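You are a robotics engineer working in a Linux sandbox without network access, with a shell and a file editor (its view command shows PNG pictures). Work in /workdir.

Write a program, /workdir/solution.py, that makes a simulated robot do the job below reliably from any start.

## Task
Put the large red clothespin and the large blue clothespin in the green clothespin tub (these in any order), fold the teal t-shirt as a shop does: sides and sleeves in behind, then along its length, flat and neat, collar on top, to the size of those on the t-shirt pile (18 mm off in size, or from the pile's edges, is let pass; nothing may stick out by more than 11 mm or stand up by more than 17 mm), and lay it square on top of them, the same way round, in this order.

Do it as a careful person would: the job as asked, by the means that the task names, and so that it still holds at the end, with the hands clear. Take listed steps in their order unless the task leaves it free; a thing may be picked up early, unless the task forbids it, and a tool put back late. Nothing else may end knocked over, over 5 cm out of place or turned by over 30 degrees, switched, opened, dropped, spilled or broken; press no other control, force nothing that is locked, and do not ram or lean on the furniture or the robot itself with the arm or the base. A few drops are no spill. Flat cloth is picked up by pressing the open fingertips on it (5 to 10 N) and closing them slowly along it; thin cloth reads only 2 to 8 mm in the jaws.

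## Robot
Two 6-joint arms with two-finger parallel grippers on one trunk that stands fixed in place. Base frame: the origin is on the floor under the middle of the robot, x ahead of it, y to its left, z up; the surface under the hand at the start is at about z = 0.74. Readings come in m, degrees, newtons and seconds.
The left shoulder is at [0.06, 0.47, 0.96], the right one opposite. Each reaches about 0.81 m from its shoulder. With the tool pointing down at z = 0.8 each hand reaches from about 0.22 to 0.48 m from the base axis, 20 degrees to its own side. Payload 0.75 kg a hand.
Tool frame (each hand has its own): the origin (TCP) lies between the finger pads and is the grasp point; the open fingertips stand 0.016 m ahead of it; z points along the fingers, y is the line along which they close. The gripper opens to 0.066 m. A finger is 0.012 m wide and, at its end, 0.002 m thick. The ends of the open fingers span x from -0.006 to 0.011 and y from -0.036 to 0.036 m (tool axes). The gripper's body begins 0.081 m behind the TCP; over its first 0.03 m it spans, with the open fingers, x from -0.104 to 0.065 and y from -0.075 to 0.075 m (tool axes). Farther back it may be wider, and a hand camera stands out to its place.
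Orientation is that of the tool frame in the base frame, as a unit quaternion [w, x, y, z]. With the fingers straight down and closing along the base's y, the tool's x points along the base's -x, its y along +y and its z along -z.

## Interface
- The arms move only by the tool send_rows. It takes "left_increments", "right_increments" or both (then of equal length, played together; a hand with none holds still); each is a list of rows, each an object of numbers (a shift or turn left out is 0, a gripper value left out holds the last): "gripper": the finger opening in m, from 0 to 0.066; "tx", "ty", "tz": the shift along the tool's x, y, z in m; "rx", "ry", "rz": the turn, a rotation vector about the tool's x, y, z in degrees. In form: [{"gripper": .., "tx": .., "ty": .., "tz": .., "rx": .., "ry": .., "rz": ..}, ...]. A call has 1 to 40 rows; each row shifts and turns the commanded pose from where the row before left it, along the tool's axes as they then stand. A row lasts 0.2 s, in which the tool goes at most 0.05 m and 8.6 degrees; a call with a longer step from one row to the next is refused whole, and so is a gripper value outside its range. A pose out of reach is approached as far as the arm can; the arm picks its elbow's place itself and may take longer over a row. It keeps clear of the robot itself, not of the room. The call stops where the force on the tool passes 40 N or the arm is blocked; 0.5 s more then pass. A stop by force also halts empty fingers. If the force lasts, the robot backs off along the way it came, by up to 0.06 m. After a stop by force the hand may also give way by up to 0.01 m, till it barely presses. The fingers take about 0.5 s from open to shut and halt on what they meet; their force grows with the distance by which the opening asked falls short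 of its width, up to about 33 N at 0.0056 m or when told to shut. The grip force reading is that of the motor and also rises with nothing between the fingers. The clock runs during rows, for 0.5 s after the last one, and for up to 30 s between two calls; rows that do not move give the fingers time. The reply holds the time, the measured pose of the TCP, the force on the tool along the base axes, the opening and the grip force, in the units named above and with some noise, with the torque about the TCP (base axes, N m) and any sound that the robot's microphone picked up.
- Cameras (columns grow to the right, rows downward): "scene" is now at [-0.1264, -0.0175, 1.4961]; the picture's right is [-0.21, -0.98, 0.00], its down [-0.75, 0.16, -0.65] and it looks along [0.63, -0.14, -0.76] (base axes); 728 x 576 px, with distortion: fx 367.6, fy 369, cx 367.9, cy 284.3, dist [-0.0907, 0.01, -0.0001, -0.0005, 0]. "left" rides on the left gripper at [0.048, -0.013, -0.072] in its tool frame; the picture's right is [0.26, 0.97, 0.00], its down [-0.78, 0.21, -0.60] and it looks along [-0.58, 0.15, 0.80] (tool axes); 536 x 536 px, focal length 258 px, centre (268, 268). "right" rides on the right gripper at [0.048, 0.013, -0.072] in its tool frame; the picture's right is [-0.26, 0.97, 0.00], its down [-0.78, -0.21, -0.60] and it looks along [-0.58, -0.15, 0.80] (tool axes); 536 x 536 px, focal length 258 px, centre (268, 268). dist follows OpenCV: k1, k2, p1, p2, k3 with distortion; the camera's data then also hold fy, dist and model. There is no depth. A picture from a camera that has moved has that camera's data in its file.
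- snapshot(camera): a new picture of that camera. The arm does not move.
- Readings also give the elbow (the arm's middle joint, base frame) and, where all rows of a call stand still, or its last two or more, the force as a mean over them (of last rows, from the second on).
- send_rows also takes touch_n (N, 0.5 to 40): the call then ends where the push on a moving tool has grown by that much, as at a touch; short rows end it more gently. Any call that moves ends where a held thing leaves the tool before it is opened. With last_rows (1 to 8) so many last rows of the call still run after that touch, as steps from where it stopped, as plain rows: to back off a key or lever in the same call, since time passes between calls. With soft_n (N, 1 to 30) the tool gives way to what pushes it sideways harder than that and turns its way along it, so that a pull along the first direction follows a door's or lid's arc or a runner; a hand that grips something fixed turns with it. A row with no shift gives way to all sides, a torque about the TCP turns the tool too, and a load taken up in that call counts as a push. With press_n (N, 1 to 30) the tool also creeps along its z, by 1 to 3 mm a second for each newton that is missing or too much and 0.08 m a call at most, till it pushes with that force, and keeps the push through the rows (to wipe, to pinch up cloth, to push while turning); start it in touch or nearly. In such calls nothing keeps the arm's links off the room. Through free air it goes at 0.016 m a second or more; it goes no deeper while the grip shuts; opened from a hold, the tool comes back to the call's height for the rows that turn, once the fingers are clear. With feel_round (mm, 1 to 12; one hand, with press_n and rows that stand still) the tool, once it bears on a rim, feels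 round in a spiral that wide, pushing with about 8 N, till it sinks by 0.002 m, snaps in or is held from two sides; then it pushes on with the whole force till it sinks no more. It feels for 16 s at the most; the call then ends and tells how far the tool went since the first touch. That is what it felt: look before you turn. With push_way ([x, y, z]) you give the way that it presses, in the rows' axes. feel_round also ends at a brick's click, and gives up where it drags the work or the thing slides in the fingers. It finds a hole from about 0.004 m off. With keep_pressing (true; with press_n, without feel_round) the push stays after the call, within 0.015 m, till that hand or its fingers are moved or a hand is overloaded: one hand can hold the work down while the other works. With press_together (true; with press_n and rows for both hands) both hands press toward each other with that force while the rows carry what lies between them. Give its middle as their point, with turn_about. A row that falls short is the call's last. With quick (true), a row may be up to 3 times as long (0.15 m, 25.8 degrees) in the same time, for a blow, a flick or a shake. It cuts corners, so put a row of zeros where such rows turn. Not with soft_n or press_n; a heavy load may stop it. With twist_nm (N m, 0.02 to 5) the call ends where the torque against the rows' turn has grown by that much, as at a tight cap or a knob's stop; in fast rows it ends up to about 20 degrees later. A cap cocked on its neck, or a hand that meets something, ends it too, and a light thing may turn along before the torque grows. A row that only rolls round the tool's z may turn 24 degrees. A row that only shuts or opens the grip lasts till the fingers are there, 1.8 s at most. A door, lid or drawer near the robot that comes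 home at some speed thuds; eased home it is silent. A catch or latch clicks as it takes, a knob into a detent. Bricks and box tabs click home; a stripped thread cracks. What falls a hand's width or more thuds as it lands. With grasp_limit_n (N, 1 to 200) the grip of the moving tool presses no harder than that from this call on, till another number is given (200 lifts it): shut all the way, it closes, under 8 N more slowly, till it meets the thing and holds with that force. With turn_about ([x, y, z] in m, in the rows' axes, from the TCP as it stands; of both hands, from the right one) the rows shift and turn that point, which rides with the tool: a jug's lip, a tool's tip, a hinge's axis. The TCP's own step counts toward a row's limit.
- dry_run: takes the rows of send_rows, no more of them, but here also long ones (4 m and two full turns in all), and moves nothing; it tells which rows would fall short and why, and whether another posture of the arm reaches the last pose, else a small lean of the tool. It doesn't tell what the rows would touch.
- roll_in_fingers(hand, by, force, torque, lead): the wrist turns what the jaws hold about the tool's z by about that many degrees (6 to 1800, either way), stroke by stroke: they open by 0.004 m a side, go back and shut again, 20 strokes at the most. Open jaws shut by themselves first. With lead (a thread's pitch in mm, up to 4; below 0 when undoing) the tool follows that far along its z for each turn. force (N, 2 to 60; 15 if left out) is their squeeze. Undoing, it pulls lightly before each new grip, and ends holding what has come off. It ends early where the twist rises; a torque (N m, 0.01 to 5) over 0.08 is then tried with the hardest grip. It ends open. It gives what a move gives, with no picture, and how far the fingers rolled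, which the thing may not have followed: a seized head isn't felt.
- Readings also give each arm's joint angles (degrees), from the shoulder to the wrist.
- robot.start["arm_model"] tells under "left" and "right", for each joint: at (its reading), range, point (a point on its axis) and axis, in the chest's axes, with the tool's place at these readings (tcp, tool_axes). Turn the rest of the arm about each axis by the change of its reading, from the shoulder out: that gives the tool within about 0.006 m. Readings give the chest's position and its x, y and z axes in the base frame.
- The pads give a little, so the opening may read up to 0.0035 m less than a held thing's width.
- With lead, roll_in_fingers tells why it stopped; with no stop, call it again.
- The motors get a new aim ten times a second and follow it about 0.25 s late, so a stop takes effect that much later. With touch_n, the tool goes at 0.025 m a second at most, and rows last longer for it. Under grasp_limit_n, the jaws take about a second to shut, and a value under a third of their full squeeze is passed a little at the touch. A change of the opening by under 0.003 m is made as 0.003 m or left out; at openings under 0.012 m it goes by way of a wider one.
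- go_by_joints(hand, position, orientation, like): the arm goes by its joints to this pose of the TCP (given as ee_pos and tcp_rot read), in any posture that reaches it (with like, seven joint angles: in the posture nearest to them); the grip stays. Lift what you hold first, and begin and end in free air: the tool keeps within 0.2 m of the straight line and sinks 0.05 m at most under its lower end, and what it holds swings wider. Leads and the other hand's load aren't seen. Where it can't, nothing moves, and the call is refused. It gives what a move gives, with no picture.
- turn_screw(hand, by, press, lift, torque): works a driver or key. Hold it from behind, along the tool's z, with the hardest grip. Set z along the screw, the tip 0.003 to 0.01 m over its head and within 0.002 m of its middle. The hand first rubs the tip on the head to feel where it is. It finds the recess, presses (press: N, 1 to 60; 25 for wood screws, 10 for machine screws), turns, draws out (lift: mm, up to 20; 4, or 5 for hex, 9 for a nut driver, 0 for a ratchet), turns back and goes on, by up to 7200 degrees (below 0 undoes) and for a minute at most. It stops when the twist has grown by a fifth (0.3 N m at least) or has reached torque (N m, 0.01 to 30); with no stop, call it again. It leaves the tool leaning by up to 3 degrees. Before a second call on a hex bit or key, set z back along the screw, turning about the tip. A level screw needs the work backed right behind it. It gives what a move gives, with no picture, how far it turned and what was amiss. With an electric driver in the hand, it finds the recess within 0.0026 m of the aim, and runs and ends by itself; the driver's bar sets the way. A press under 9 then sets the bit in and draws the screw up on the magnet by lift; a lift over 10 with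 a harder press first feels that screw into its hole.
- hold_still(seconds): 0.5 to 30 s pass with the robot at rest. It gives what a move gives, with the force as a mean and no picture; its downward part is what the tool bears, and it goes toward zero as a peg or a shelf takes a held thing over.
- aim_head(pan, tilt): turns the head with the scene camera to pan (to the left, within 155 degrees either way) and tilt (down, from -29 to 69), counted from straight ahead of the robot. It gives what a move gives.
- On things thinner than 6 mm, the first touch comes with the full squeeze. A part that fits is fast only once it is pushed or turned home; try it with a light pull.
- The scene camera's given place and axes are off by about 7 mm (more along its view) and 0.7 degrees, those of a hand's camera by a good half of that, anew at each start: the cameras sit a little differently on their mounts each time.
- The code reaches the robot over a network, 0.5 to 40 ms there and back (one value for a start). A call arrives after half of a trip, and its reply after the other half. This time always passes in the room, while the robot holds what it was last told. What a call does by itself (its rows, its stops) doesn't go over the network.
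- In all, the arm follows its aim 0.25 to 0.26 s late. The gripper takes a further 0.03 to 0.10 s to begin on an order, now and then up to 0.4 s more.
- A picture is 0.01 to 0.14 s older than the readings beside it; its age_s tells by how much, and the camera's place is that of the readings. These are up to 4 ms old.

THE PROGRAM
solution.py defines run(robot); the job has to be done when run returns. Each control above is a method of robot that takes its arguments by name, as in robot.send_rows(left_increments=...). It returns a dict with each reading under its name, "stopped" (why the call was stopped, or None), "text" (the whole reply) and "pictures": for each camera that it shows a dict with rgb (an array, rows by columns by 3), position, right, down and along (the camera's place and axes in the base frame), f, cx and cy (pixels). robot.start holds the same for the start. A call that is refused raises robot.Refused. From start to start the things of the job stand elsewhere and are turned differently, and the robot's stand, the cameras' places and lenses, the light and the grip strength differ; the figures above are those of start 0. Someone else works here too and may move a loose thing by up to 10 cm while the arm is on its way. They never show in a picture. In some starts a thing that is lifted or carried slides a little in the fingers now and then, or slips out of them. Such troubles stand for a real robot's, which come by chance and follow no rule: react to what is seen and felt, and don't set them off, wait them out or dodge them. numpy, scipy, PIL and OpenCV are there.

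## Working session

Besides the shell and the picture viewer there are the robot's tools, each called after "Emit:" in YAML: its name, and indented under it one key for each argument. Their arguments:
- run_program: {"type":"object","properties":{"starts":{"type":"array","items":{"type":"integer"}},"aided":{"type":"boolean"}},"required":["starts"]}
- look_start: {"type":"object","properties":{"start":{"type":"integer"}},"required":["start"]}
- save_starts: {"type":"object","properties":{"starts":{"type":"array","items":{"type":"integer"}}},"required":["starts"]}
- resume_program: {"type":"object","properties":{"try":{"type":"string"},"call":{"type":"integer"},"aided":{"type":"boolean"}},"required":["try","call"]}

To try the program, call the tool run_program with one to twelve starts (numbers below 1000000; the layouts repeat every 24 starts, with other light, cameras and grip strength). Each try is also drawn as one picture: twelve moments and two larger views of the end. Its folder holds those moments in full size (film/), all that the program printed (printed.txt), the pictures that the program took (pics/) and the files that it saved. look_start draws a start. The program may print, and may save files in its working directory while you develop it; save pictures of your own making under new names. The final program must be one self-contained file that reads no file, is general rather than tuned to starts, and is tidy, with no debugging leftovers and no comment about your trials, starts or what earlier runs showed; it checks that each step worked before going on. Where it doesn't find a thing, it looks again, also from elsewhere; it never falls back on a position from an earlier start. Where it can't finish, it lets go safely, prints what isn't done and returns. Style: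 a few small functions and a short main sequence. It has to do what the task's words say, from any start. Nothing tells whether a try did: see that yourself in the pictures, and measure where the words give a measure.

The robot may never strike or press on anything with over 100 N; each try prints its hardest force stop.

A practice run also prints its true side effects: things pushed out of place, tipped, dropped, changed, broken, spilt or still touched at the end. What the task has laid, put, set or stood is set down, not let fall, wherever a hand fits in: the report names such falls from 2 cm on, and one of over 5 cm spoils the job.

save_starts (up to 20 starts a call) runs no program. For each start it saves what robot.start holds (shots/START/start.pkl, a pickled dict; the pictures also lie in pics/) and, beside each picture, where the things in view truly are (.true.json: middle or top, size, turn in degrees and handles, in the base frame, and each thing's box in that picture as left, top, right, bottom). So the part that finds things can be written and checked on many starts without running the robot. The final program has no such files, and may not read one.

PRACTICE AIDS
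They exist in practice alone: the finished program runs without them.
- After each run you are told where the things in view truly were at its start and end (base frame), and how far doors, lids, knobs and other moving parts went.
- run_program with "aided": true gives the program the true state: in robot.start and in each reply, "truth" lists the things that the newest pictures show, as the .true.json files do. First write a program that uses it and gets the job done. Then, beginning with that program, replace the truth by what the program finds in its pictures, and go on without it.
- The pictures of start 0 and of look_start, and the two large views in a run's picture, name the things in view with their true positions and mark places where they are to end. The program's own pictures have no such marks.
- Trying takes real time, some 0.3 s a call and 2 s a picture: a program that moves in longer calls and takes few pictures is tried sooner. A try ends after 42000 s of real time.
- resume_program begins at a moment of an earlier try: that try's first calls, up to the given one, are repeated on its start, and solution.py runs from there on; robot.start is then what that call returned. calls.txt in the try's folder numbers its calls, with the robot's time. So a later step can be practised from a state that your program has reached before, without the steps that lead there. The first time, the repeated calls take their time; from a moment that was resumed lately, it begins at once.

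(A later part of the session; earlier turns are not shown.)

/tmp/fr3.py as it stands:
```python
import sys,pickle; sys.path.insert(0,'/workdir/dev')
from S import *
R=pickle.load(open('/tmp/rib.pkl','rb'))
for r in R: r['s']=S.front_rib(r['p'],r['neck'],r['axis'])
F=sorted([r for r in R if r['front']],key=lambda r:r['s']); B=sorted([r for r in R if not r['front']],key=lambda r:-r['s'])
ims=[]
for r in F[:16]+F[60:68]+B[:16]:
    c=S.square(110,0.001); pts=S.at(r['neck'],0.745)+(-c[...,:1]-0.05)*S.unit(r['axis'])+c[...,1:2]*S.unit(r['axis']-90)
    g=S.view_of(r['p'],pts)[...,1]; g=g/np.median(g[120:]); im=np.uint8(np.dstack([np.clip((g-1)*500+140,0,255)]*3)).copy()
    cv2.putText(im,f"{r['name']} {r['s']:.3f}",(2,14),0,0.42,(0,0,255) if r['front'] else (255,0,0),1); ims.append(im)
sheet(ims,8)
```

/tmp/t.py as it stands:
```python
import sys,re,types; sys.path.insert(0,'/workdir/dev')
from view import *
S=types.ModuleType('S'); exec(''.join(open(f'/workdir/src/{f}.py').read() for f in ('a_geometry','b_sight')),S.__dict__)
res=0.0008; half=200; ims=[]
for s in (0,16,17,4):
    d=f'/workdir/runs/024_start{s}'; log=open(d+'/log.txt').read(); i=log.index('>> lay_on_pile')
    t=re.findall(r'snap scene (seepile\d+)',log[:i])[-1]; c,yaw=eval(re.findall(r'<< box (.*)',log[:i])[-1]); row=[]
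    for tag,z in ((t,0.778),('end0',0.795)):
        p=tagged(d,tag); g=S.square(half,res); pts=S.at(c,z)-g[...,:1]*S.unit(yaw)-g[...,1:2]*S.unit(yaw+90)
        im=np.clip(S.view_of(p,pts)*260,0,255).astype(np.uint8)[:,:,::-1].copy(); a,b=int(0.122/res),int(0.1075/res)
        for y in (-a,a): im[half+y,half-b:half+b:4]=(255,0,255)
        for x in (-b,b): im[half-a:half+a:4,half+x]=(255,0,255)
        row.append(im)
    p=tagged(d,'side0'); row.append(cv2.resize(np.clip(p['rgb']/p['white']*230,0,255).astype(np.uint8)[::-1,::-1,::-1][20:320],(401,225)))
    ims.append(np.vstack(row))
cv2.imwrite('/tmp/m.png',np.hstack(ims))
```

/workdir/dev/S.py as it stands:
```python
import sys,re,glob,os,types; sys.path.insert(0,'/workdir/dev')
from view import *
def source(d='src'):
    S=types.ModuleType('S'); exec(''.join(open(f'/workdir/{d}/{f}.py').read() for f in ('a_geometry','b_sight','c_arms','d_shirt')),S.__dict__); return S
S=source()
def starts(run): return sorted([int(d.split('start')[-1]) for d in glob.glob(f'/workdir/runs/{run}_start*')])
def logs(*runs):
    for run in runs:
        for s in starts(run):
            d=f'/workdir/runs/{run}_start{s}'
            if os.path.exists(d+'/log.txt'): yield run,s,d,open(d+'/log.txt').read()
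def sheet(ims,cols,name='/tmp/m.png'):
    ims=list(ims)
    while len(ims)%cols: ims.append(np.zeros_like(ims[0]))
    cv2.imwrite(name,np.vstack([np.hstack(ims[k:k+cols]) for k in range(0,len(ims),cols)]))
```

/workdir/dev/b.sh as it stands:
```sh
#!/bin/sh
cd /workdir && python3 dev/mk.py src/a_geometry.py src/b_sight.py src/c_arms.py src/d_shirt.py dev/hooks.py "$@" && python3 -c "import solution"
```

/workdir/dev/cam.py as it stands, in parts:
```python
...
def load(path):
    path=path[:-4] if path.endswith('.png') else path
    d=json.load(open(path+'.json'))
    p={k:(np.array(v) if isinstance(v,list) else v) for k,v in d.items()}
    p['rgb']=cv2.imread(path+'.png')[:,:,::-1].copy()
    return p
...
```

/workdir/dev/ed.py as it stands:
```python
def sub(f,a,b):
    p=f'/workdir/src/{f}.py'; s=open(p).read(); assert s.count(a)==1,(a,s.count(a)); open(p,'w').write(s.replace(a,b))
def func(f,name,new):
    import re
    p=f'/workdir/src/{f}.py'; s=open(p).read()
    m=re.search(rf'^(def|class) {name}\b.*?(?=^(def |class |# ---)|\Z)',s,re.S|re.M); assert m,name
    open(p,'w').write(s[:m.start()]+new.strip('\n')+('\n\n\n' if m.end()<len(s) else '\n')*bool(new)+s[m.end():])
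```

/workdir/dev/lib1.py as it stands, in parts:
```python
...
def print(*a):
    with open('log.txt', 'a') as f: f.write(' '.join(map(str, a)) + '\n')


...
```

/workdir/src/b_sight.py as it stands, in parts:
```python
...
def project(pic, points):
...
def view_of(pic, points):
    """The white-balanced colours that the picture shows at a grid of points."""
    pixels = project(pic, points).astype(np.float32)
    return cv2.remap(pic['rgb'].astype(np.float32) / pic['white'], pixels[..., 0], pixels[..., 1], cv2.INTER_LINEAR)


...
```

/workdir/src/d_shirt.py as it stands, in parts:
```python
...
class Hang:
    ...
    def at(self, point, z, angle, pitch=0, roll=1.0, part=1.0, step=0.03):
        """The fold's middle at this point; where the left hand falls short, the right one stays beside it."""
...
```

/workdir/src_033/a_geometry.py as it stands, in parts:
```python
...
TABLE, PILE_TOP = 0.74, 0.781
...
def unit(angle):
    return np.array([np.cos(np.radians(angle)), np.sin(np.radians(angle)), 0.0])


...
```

View /tmp/m.png

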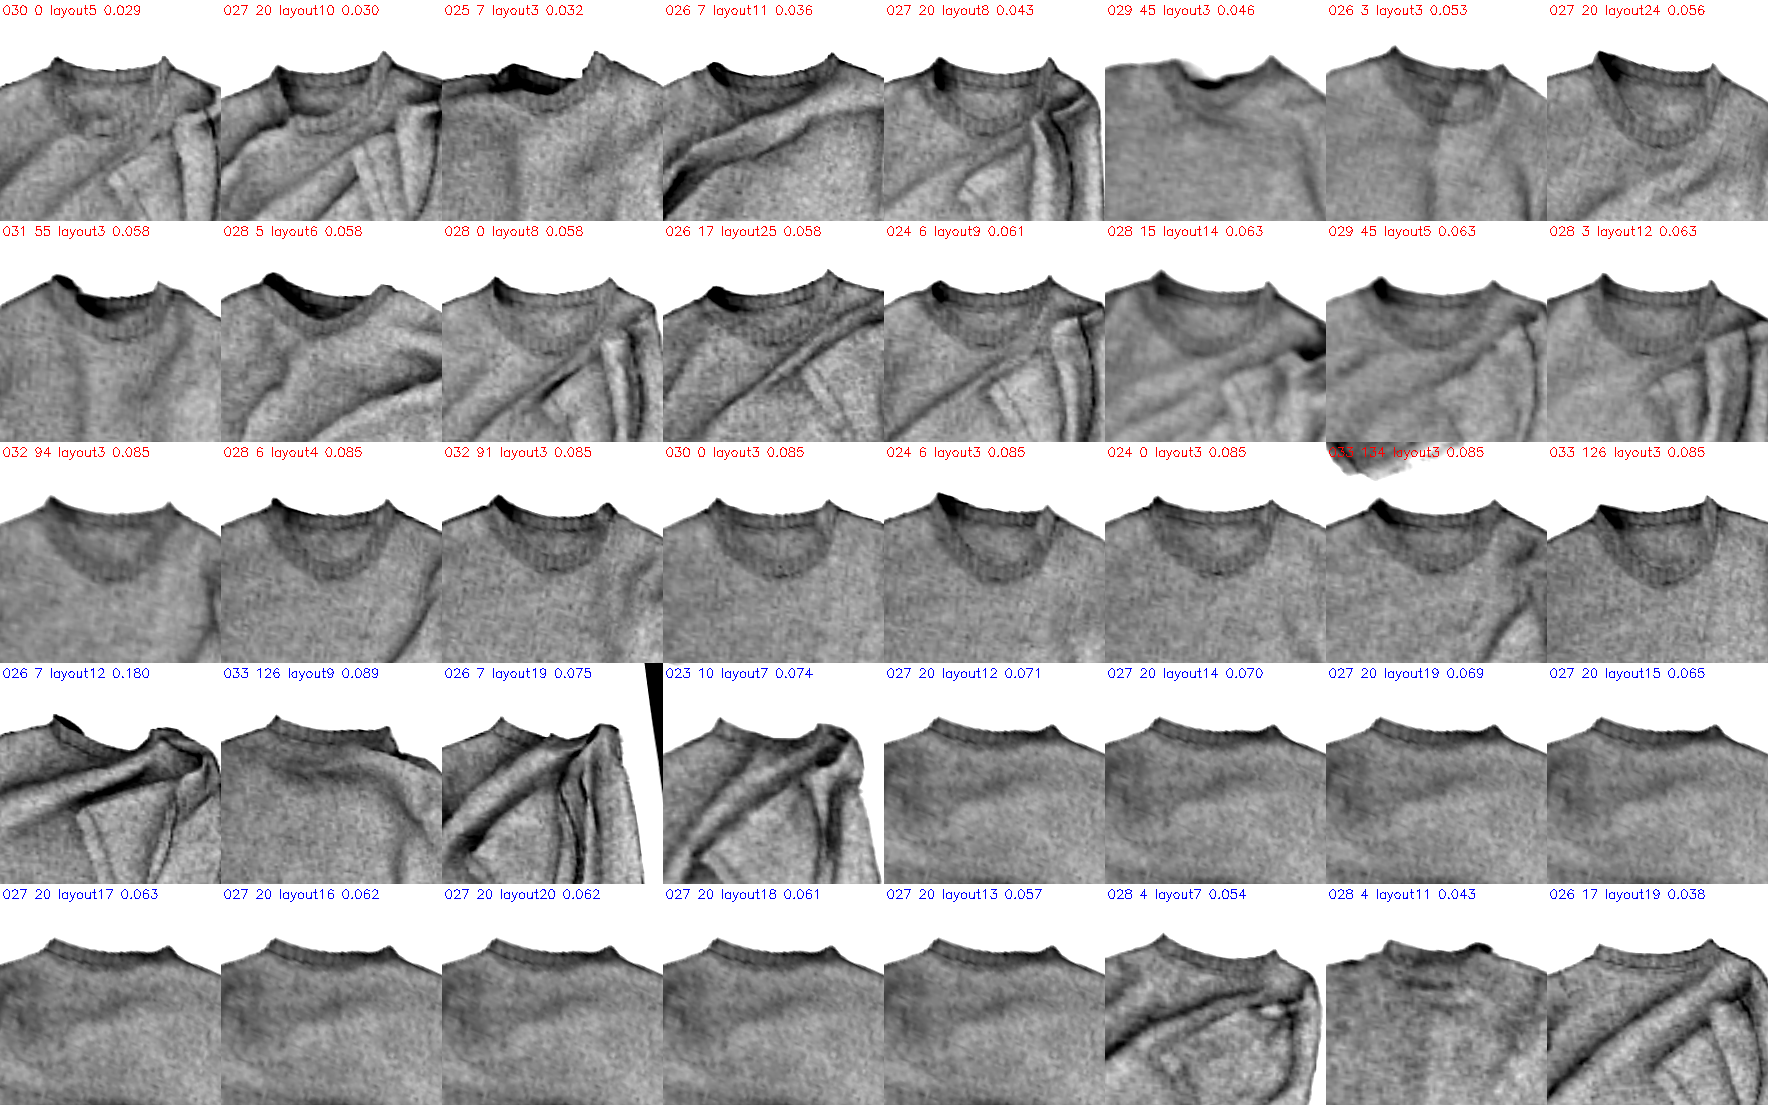

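```bash
cd /workdir; cat > /tmp/fr4.py <<'E'
import sys,pickle,itertools; sys.path.insert(0,'/workdir/dev')
from S import *
R=[r for r in pickle.load(open('/tmp/rib.pkl','rb')) if not re.match(r'027 20 layout(1[3-9]|20)',r['name'])]
arc=np.radians(np.linspace(-69,69,30))[:,None]; radii=np.arange(-0.014,0.0181,0.002)
C=[]
for r in R:
    img=r['p']['rgb'].astype(np.float32)/r['p']['white']; P=[]
    for depth in np.arange(0.057,0.088,0.003):
        for aside in (-0.008,-0.004,0,0.004,0.008):
            u,v=-(depth+radii)*np.cos(arc),aside*np.cos(arc)+(0.064+radii)*np.sin(arc)
            P.append(S.at(r['neck'],0.745)+u[...,None]*S.unit(r['axis'])+v[...,None]*S.unit(r['axis']+90))
    px=S.project(r['p'],np.vstack(P)).astype(np.float32)
    C.append(cv2.remap(img,px[...,0],px[...,1],cv2.INTER_LINEAR).reshape(11,5,30,len(radii),3))
C=np.array(C); front=np.array([r['front'] for r in R]); res=[]
for w in ((0,1,0),(1,1,1),(2,1,0),(4,1,1),(1,0,0)):
  G=C@np.float32(w)
  for a,b in ((slice(1,6),slice(9,17)),(slice(2,7),slice(8,13)),(slice(3,7),slice(8,12))):
    K=1-G[...,a].mean(-1)/G[...,b].mean(-1)
    for nm,f in dict(med=lambda K:np.median(K,-1),p25=lambda K:np.percentile(K,25,axis=-1),p15=lambda K:np.percentile(K,15,axis=-1),s3=lambda K:K.reshape(*K.shape[:-1],3,10).mean(-1).min(-1),s5=lambda K:K.reshape(*K.shape[:-1],5,6).mean(-1).min(-1),
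        s52=lambda K:np.sort(K.reshape(*K.shape[:-1],6,5).mean(-1),-1)[...,1],ms=lambda K:K.mean(-1)-K.std(-1),l1=lambda K:0.07-abs(K-0.07).mean(-1)).items():
        s=f(K).max((1,2)); F,B=np.sort(s[front]),np.sort(s[~front])
        res.append(((F<B[-1]).sum(),(F<B[-1]+0.006).sum(),w,a.start,nm,B[[-1,-2,-3,-5,-10]].round(3),np.percentile(F,[3,10,20,50]).round(3)))
for r in sorted(res,key=lambda r:r[0]+r[1])[:25]: print(*r)
E
python3 /tmp/fr4.py
```

```text
5 9 (0, 1, 0) 2 s52 [0.027 0.026 0.026 0.019 0.015] [0.028 0.04  0.058 0.071]
6 8 (0, 1, 0) 3 p25 [0.017 0.016 0.015 0.007 0.005] [0.016 0.035 0.049 0.058]
5 11 (1, 1, 1) 2 s52 [0.026 0.024 0.022 0.02  0.013] [0.026 0.038 0.052 0.064]
7 11 (0, 1, 0) 2 p25 [0.023 0.018 0.013 0.011 0.006] [0.018 0.033 0.053 0.062]
6 12 (0, 1, 0) 3 s52 [0.028 0.028 0.019 0.017 0.013] [0.027 0.038 0.057 0.067]
7 13 (0, 1, 0) 3 s3 [0.029 0.027 0.023 0.019 0.012] [0.026 0.037 0.049 0.065]
7 13 (1, 1, 1) 3 p25 [0.017 0.015 0.013 0.007 0.004] [0.014 0.027 0.042 0.052]
7 14 (0, 1, 0) 2 p15 [ 0.012  0.01   0.002  0.    -0.002] [0.009 0.021 0.041 0.055]
7 14 (0, 1, 0) 3 p15 [ 0.009  0.007  0.002  0.001 -0.001] [0.003 0.016 0.036 0.05 ]
9 15 (0, 1, 0) 2 s3 [0.03  0.026 0.025 0.02  0.013] [0.024 0.038 0.054 0.068]
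10 14 (1, 1, 1) 2 p25 [0.019 0.017 0.013 0.007 0.006] [0.013 0.029 0.044 0.055]
11 14 (0, 1, 0) 1 p15 [ 0.012  0.009  0.006  0.003 -0.   ] [0.003 0.024 0.048 0.067]
9 16 (1, 1, 1) 3 s52 [0.028 0.022 0.019 0.018 0.012] [0.024 0.035 0.048 0.061]
11 16 (0, 1, 0) 1 s52 [0.038 0.037 0.036 0.028 0.016] [0.032 0.047 0.064 0.08 ]
12 16 (0, 1, 0) 1 ms [ 0.012  0.01   0.003  0.001 -0.003] [0.001 0.02  0.041 0.065]
10 18 (1, 1, 1) 2 s3 [0.03  0.029 0.022 0.017 0.013] [0.02  0.035 0.048 0.061]
11 18 (1, 1, 1) 1 p25 [0.03  0.022 0.021 0.017 0.009] [0.021 0.035 0.05  0.065]
11 18 (2, 1, 0) 3 p25 [0.017 0.012 0.011 0.005 0.001] [0.009 0.022 0.031 0.04 ]
13 17 (0, 1, 0) 1 s5 [0.024 0.024 0.024 0.017 0.009] [0.012 0.028 0.047 0.074]
10 20 (2, 1, 0) 2 p25 [0.019 0.017 0.015 0.006 0.002] [0.012 0.022 0.034 0.043]
12 18 (2, 1, 0) 3 ms [-0.001 -0.001 -0.004 -0.007 -0.009] [-0.013  0.003  0.015  0.03 ]
13 18 (0, 1, 0) 1 p25 [0.033 0.027 0.027 0.021 0.01 ] [0.023 0.037 0.058 0.074]
13 18 (0, 1, 0) 3 ms [ 0.008  0.005 -0.002 -0.004 -0.006] [-0.004  0.012  0.032  0.048]
14 17 (1, 1, 1) 1 p15 [ 0.012  0.01   0.009  0.002 -0.001] [0.    0.017 0.041 0.058]
13 18 (4, 1, 1) 2 p25 [0.019 0.015 0.014 0.007 0.003] [0.011 0.022 0.033 0.043]
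```

```bash
cd /workdir/dev; cat > /tmp/e1.py <<'E'
from ed import sub, func
func('b_sight','front_rib','''
def front_rib(pic, neck, angle):
    """How much darker than the chest the arc is, nearly all along, on which the collar's rib lies on the front."""
    arc = np.radians(np.linspace(-69, 69, 30))[:, None]
    radii = np.r_[-4:0, 1:5] * 0.002

    def contrast(depth, aside):
        u, v = -(depth + radii) * np.cos(arc), aside * np.cos(arc) + (0.064 + radii) * np.sin(arc)
        grey = view_of(pic, at(neck, TABLE + 0.005) + u[..., None] * unit(angle) + v[..., None] * unit(angle + 90))[..., 1]
        return np.percentile(1 - grey[:, :4].mean(1) / grey[:, 4:].mean(1), 25)

    return max(contrast(depth, aside) for depth in np.arange(0.057, 0.088, 0.003) for aside in np.linspace(-0.008, 0.008, 5))
''')
sub('d_shirt','axis) > 0.048','axis) > 0.025')
E
PYTHONPATH=. python3 /tmp/e1.py; python3 /tmp/fr3.py
```

```text
(no output)
```

View /tmp/m.png

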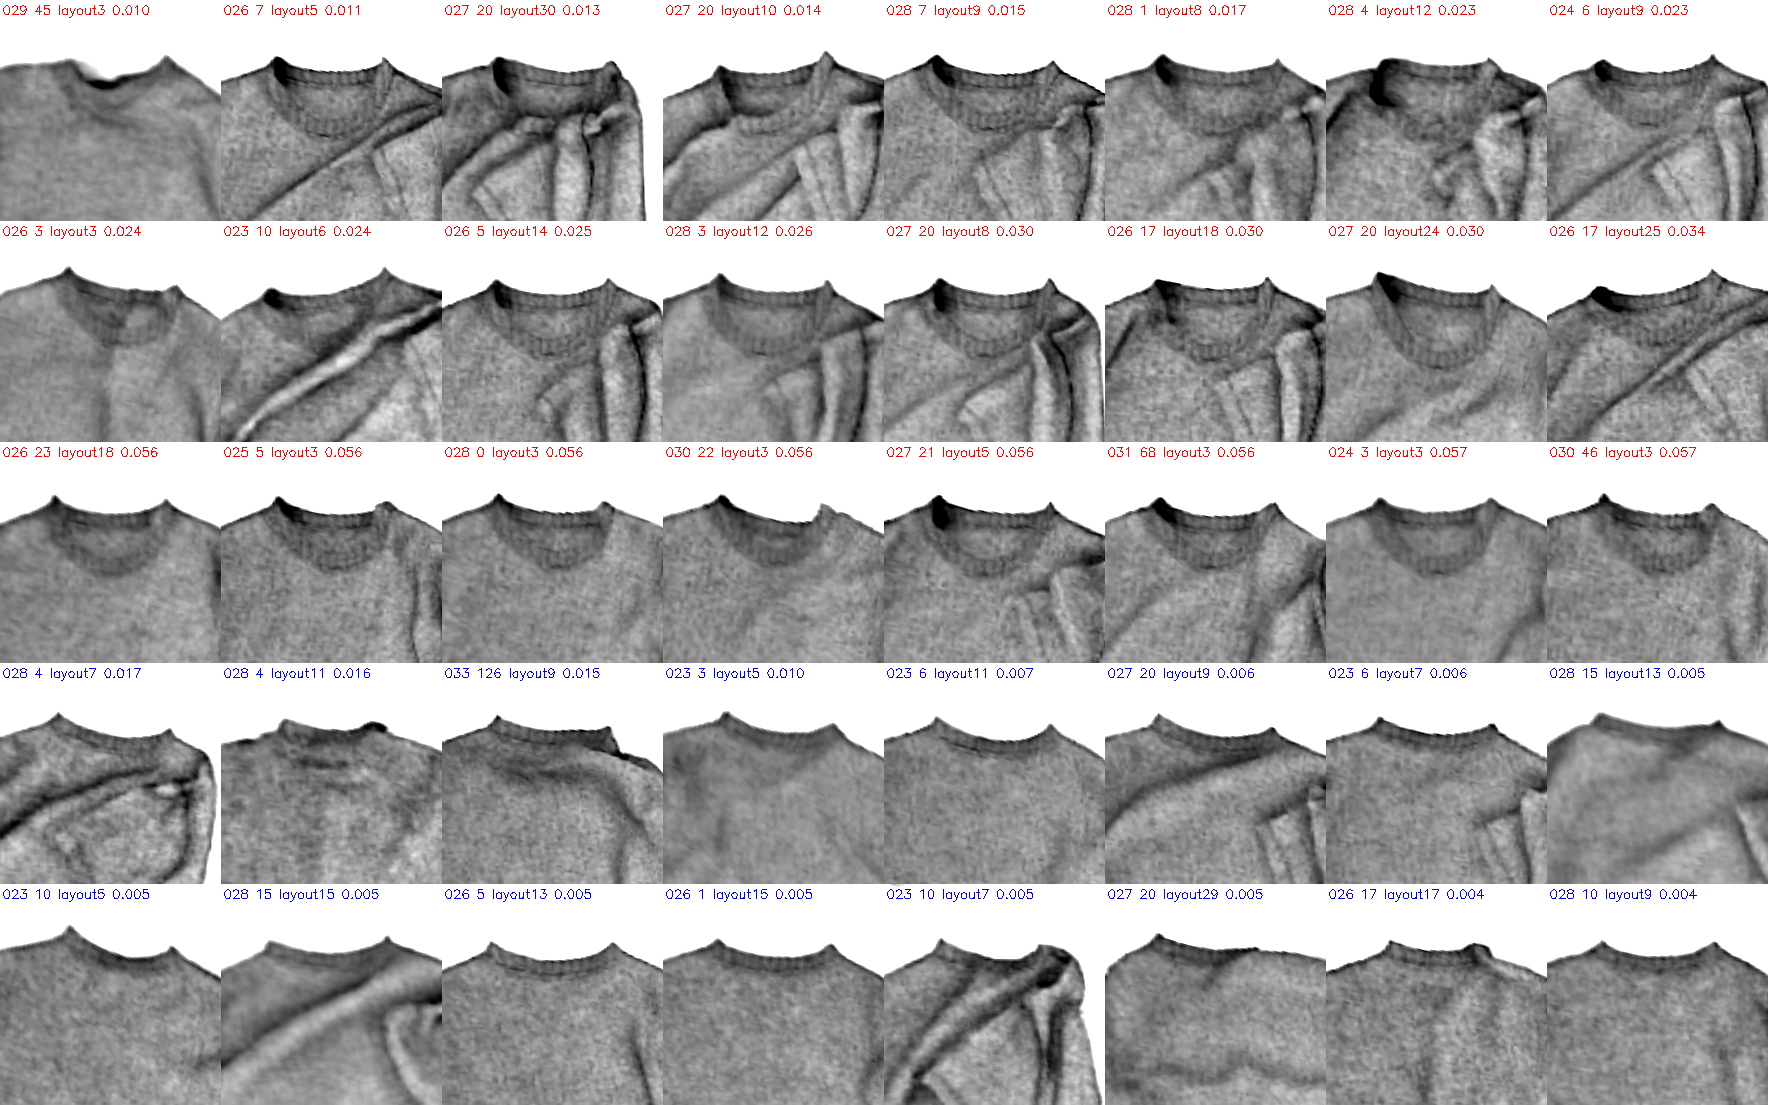

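```bash
cd /workdir; python3 - <<'E'
s=open('/tmp/fr4.py').read()
s=s.replace('np.linspace(-69,69,30)','np.arange(-70,81,5)').replace('11,5,30','11,5,31')
s=s[:s.index('for w in')]+'''
G=C[...,1]; A=np.arange(-70,81,5)
for a,b in ((slice(2,7),slice(8,13)),(slice(3,7),slice(8,12)),(slice(4,7),slice(8,11))):
  K0=1-G[...,a].mean(-1)/G[...,b].mean(-1)
  for lo in (-70,-50,-35,-20,-5):
    for hi in (60,70,80):
      K=K0[...,(A>=lo)&(A<=hi)]
      for q in (15,25,35):
        s=np.percentile(K,q,axis=-1).max((1,2)); F,B=np.sort(s[front]),np.sort(s[~front])
        res.append(((F<B[-1]+0.004).sum(),(F<B[-1]+0.012).sum(),a.start,lo,hi,q,B[[-1,-2,-3,-5,-10]].round(3),np.percentile(F,[2,5,10,50]).round(3)))
for r in sorted(res,key=lambda r:r[0]+r[1])[:20]: print(*r)
'''
exec(s)
E
```

```text
3 9 3 -5 70 25 [0.03  0.028 0.024 0.009 0.005] [0.034 0.04  0.046 0.06 ]
1 12 3 -5 80 25 [0.029 0.027 0.027 0.007 0.006] [0.035 0.037 0.042 0.055]
5 8 4 -5 60 15 [0.018 0.017 0.01  0.003 0.002] [0.018 0.031 0.036 0.053]
3 12 4 -5 70 35 [0.037 0.035 0.029 0.016 0.012] [0.043 0.047 0.053 0.063]
5 11 2 -50 80 25 [0.024 0.023 0.015 0.009 0.007] [0.02  0.031 0.037 0.06 ]
5 12 2 -70 80 25 [0.021 0.019 0.016 0.011 0.008] [0.015 0.028 0.035 0.06 ]
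4 13 3 -5 60 15 [0.028 0.028 0.013 0.007 0.002] [0.024 0.037 0.043 0.057]
5 12 4 -5 80 35 [0.034 0.032 0.029 0.022 0.015] [0.037 0.043 0.049 0.058]
5 13 3 -70 70 35 [0.029 0.027 0.026 0.02  0.015] [0.029 0.034 0.044 0.065]
4 14 3 -5 80 35 [0.042 0.04  0.038 0.022 0.015] [0.046 0.05  0.055 0.064]
6 13 3 -70 80 25 [0.018 0.017 0.016 0.009 0.006] [0.015 0.024 0.034 0.055]
8 12 3 -70 80 35 [0.031 0.03  0.028 0.022 0.017] [0.03  0.036 0.043 0.063]
5 15 4 -20 80 35 [0.035 0.032 0.028 0.023 0.015] [0.038 0.042 0.048 0.059]
5 16 2 -5 70 25 [0.038 0.033 0.032 0.011 0.006] [0.039 0.045 0.05  0.064]
5 16 2 -5 80 25 [0.036 0.031 0.031 0.013 0.007] [0.038 0.042 0.048 0.061]
7 14 3 -50 80 15 [ 0.011  0.007  0.002 -0.001 -0.004] [0.007 0.016 0.024 0.045]
8 15 2 -70 70 25 [0.022 0.019 0.016 0.013 0.008] [0.015 0.028 0.035 0.062]
8 15 2 -5 70 15 [ 0.029  0.016  0.009  0.002 -0.   ] [0.025 0.034 0.042 0.058]
10 13 4 -20 60 15 [0.018 0.016 0.007 0.004 0.   ] [0.015 0.019 0.032 0.051]
8 16 2 -5 60 15 [0.034 0.028 0.008 0.006 0.003] [0.034 0.04  0.046 0.061]
```

```bash
cd /workdir/dev; cat > /tmp/e1.py <<'E'
from ed import sub, func
sub('b_sight','np.linspace(-69, 69, 30)','np.arange(-50, 81, 5)')
sub('b_sight','np.r_[-4:0, 1:5]','np.r_[-5:0, 1:6]')
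sub('b_sight','grey[:, :4].mean(1) / grey[:, 4:]','grey[:, :5].mean(1) / grey[:, 5:]')
sub('d_shirt','axis) > 0.025','axis) > 0.027')
sub('d_shirt','(0.831, 71)','(0.827, 69)')
E
PYTHONPATH=. python3 /tmp/e1.py; cd ..; grep -h '^MISS' runs/02[5-9]*/log.txt runs/03*/log.txt | cut -c1-90 | sort | uniq -c | sort -rn | head -50; grep -l 'slipped\|not where it was' runs/0*/log.txt; grep -h '!!' runs/02[5-9]*/log.txt runs/03*/log.txt | sed 's/[0-9.-]\+/N/g' | cut -c1-150 | sort | uniq -c | sort -rn | head -20
```

```text
     26 MISS pinch the fingers caught no cloth
     10 MISS turn_over the fingers caught no cloth
      9 MISS lay_on_pile forced redo
      7 MISS fold_sides the fingers caught no cloth
      6 MISS turn_over stopped in row 7 (right hand): the force on the tool passed its limit at 40
      6 MISS pinch stopped in row 7 (right hand): the force on the tool passed its limit at 40 N (
      6 MISS carry_tub nothing green is seen
      5 MISS turn_over stopped in row 7 (left hand): the force on the tool passed its limit at 40 
      5 MISS spread the fingers caught no cloth
      5 MISS pinch stopped in row 7 (left hand): the force on the tool passed its limit at 40 N (t
      5 MISS pinch stopped in row 2 (left hand): the arm was blocked (hand on the other arm); the 
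      5 MISS lay_by_side stopped in row 2 (left hand): the arm was blocked (hand on the other arm)
      4 MISS turn_over stopped in row 6 (right hand): the force on the tool passed its limit at 40
      4 MISS pinch stopped in row 6 (right hand): the force on the tool passed its limit at 40 N (
      4 MISS lay_by_side the fingers caught no cloth
      3 MISS strip_of the sides are not folded in
      3 MISS pinch the hands would meet
      3 MISS lay_by_side the hands would meet
      3 MISS carry_tub the grip is empty
      2 MISS spread stopped in row 6 (left hand): the force on the tool passed its limit at 40 N (
      2 MISS put_pile_back the pile is not where it stood
      2 MISS pinch stopped in row 6 (left hand): the force on the tool passed its limit at 40 N (t
      2 MISS pinch stopped in row 3 (left hand): the force on the tool passed its limit at 40 N (t
      2 MISS fold_sides the sides are not folded in
      1 MISS turn_over stopped in row 7 (left hand): the held thing left the tool; the commanded p
      1 MISS turn_over stopped in row 6 (right hand): the force on the tool passed its limit at 58
      1 MISS turn_over stopped in row 5 (right hand): the force on the tool passed its limit at 61
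      1 MISS turn_over stopped in row 5 (right hand): the force on the tool passed its limit at 44
      1 MISS turn_over stopped in row 3 (left hand): the force on the tool passed its limit at 40 
      1 MISS spread stopped in row 5 (right hand): the held thing left the tool; the commanded pos
      1 MISS spread stopped in row 4 (left hand): the held thing left the tool; the commanded pose
      1 MISS push_pile stopped in row 19 (right hand): the arm was blocked; the commanded pose is 
      1 MISS pinch stopped in row 7 (left hand): the held thing left the tool; the commanded pose 
      1 MISS pinch stopped in row 6 (right hand): the force on the tool passed its limit at 58 N (
      1 MISS pinch stopped in row 5 (right hand): the force on the tool passed its limit at 61 N (
      1 MISS pinch stopped in row 5 (right hand): the force on the tool passed its limit at 44 N (
      1 MISS pinch stopped in row 4 (left hand): the force on the tool passed its limit at 40 N (t
      1 MISS lay_on_pile the t-shirt hangs over the side of the pile
      1 MISS lay_on_pile the t-shirt does not lie square on the pile
      1 MISS lay_on_pile stopped in row 7 (right hand): the held thing left the tool; the commande
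      1 MISS lay_on_pile a part of the t-shirt sticks out
      1 MISS lay_on_pile a crease stands up from the t-shirt
      1 MISS lay_by_side the t-shirt slipped out
      1 MISS lay_by_side stopped in row 4 (left hand): the force on the tool passed its limit at 4
      1 MISS lay_by_side stopped in row 3 (left hand): the force on the tool passed its limit at 4
      1 MISS carry_tub the tub is not where it was seen
runs/021_start11/log.txt
runs/021_start13/log.txt
runs/021_start14/log.txt
runs/021_start18/log.txt
runs/021_start19/log.txt
runs/021_start2/log.txt
runs/021_start20/log.txt
runs/021_start21/log.txt
runs/021_start6/log.txt
runs/021_start8/log.txt
runs/022_start15/log.txt
runs/022_start20/log.txt
runs/022_start22/log.txt
runs/023_start23/log.txt
runs/023_start3/log.txt
runs/027_start18/log.txt
runs/027_start20/log.txt
     54    !! right hand out of reach, approached as far as the arm can: row N (row N: joint N at its end (N is at the shoulder); short by N m and N degrees)
     53    !! right hand out of reach, approached as far as the arm can: row N (row N: joint N, N, N at its end (N is at the shoulder); short by N m and N deg
     52    !! left hand out of reach, approached as far as the arm can: row N (row N: joint N, N, N at its end (N is at the shoulder); short by N m and N degr
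     39    !! right hand out of reach, approached as far as the arm can: row N (row N: joint N, N at its end (N is at the shoulder); short by N m and N degree
     33    !! left hand out of reach, approached as far as the arm can: row N (row N: joint N at its end (N is at the shoulder); short by N m and N degrees)
     13    !! stopped in row N (right hand): the force on the tool passed its limit at N N (the readings are from after the stop); the commanded pose is now t
      7    !! stopped in row N (left hand): the force on the tool passed its limit at N N (the readings are from after the stop); the commanded pose is now th
      5    !! left hand out of reach, approached as far as the arm can: row N (row N: the arm would meet the other arm; short by N m and N degrees) | right ha
      5    !! left hand out of reach, approached as far as the arm can: row N (row N: the arm would meet the other arm; short by N m and N degrees)
      4    !! left hand out of reach, approached as far as the arm can: row N (row N: the arm would meet the robot's body; short by N m and N degrees)
      3    !! right hand out of reach, approached as far as the arm can: row N (row N: the arm would meet the robot's body; short by N m and N degrees)
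      3    !! left hand out of reach, approached as far as the arm can: row N (row N: joint N at its end (N is at the shoulder); short by N m and N degrees) |
      2    !! stopped in row N (right hand): the held thing left the tool; the commanded pose is now the measured one
      2    !! left hand out of reach, approached as far as the arm can: row N (row N: the arm can't take that pose from this posture; short by N m and N degre
      1    !! the right forearm leant on something, up to N N | stopped in row N (right hand): the arm was blocked; the commanded pose is now the measured one
      1    !! stopped in row N (left hand): the held thing left the tool; the commanded pose is now the measured one
      1    !! right hand out of reach, approached as far as the arm can: row N (row N: joint N at its end (N is at the shoulder); short by N m and N degrees) 
      1    !! left hand out of reach, approached as far as the arm can: row N (row N: the arm would meet the robot's body; short by N m and N degrees) | right
```

```bash
cd /workdir; grep -c '!!.*stopped' runs/02[5-9]*/log.txt runs/03*/log.txt | grep -v ':0'; grep -l 'held thing left' runs/0*/log.txt; sh dev/b.sh dev/x.py && cd /tmp && python3 /workdir/dev/t.py 0 | tail -3; cp -r /workdir/src /workdir/src_034
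```

```text
runs/026_start1/log.txt:3
runs/026_start10/log.txt:1
runs/026_start15/log.txt:1
runs/026_start16/log.txt:2
runs/026_start17/log.txt:1
runs/026_start23/log.txt:2
runs/026_start4/log.txt:9
runs/026_start5/log.txt:2
runs/026_start7/log.txt:1
runs/028_start15/log.txt:1
runs/028_start16/log.txt:2
runs/028_start6/log.txt:2
runs/028_start7/log.txt:1
runs/012_start14/log.txt
runs/013_start0/log.txt
runs/013_start10/log.txt
runs/014_start1/log.txt
runs/014_start16/log.txt
runs/016_start23/log.txt
runs/019_start3/log.txt
runs/026_start4/log.txt
runs/028_start15/log.txt
runs/028_start16/log.txt
WRIST left [0.38  0.38  0.773] [0. 5. 8.] t 264.9
Not done: the t-shirt (the orange or yellow t-shirt is not seen)
0 503.4
```

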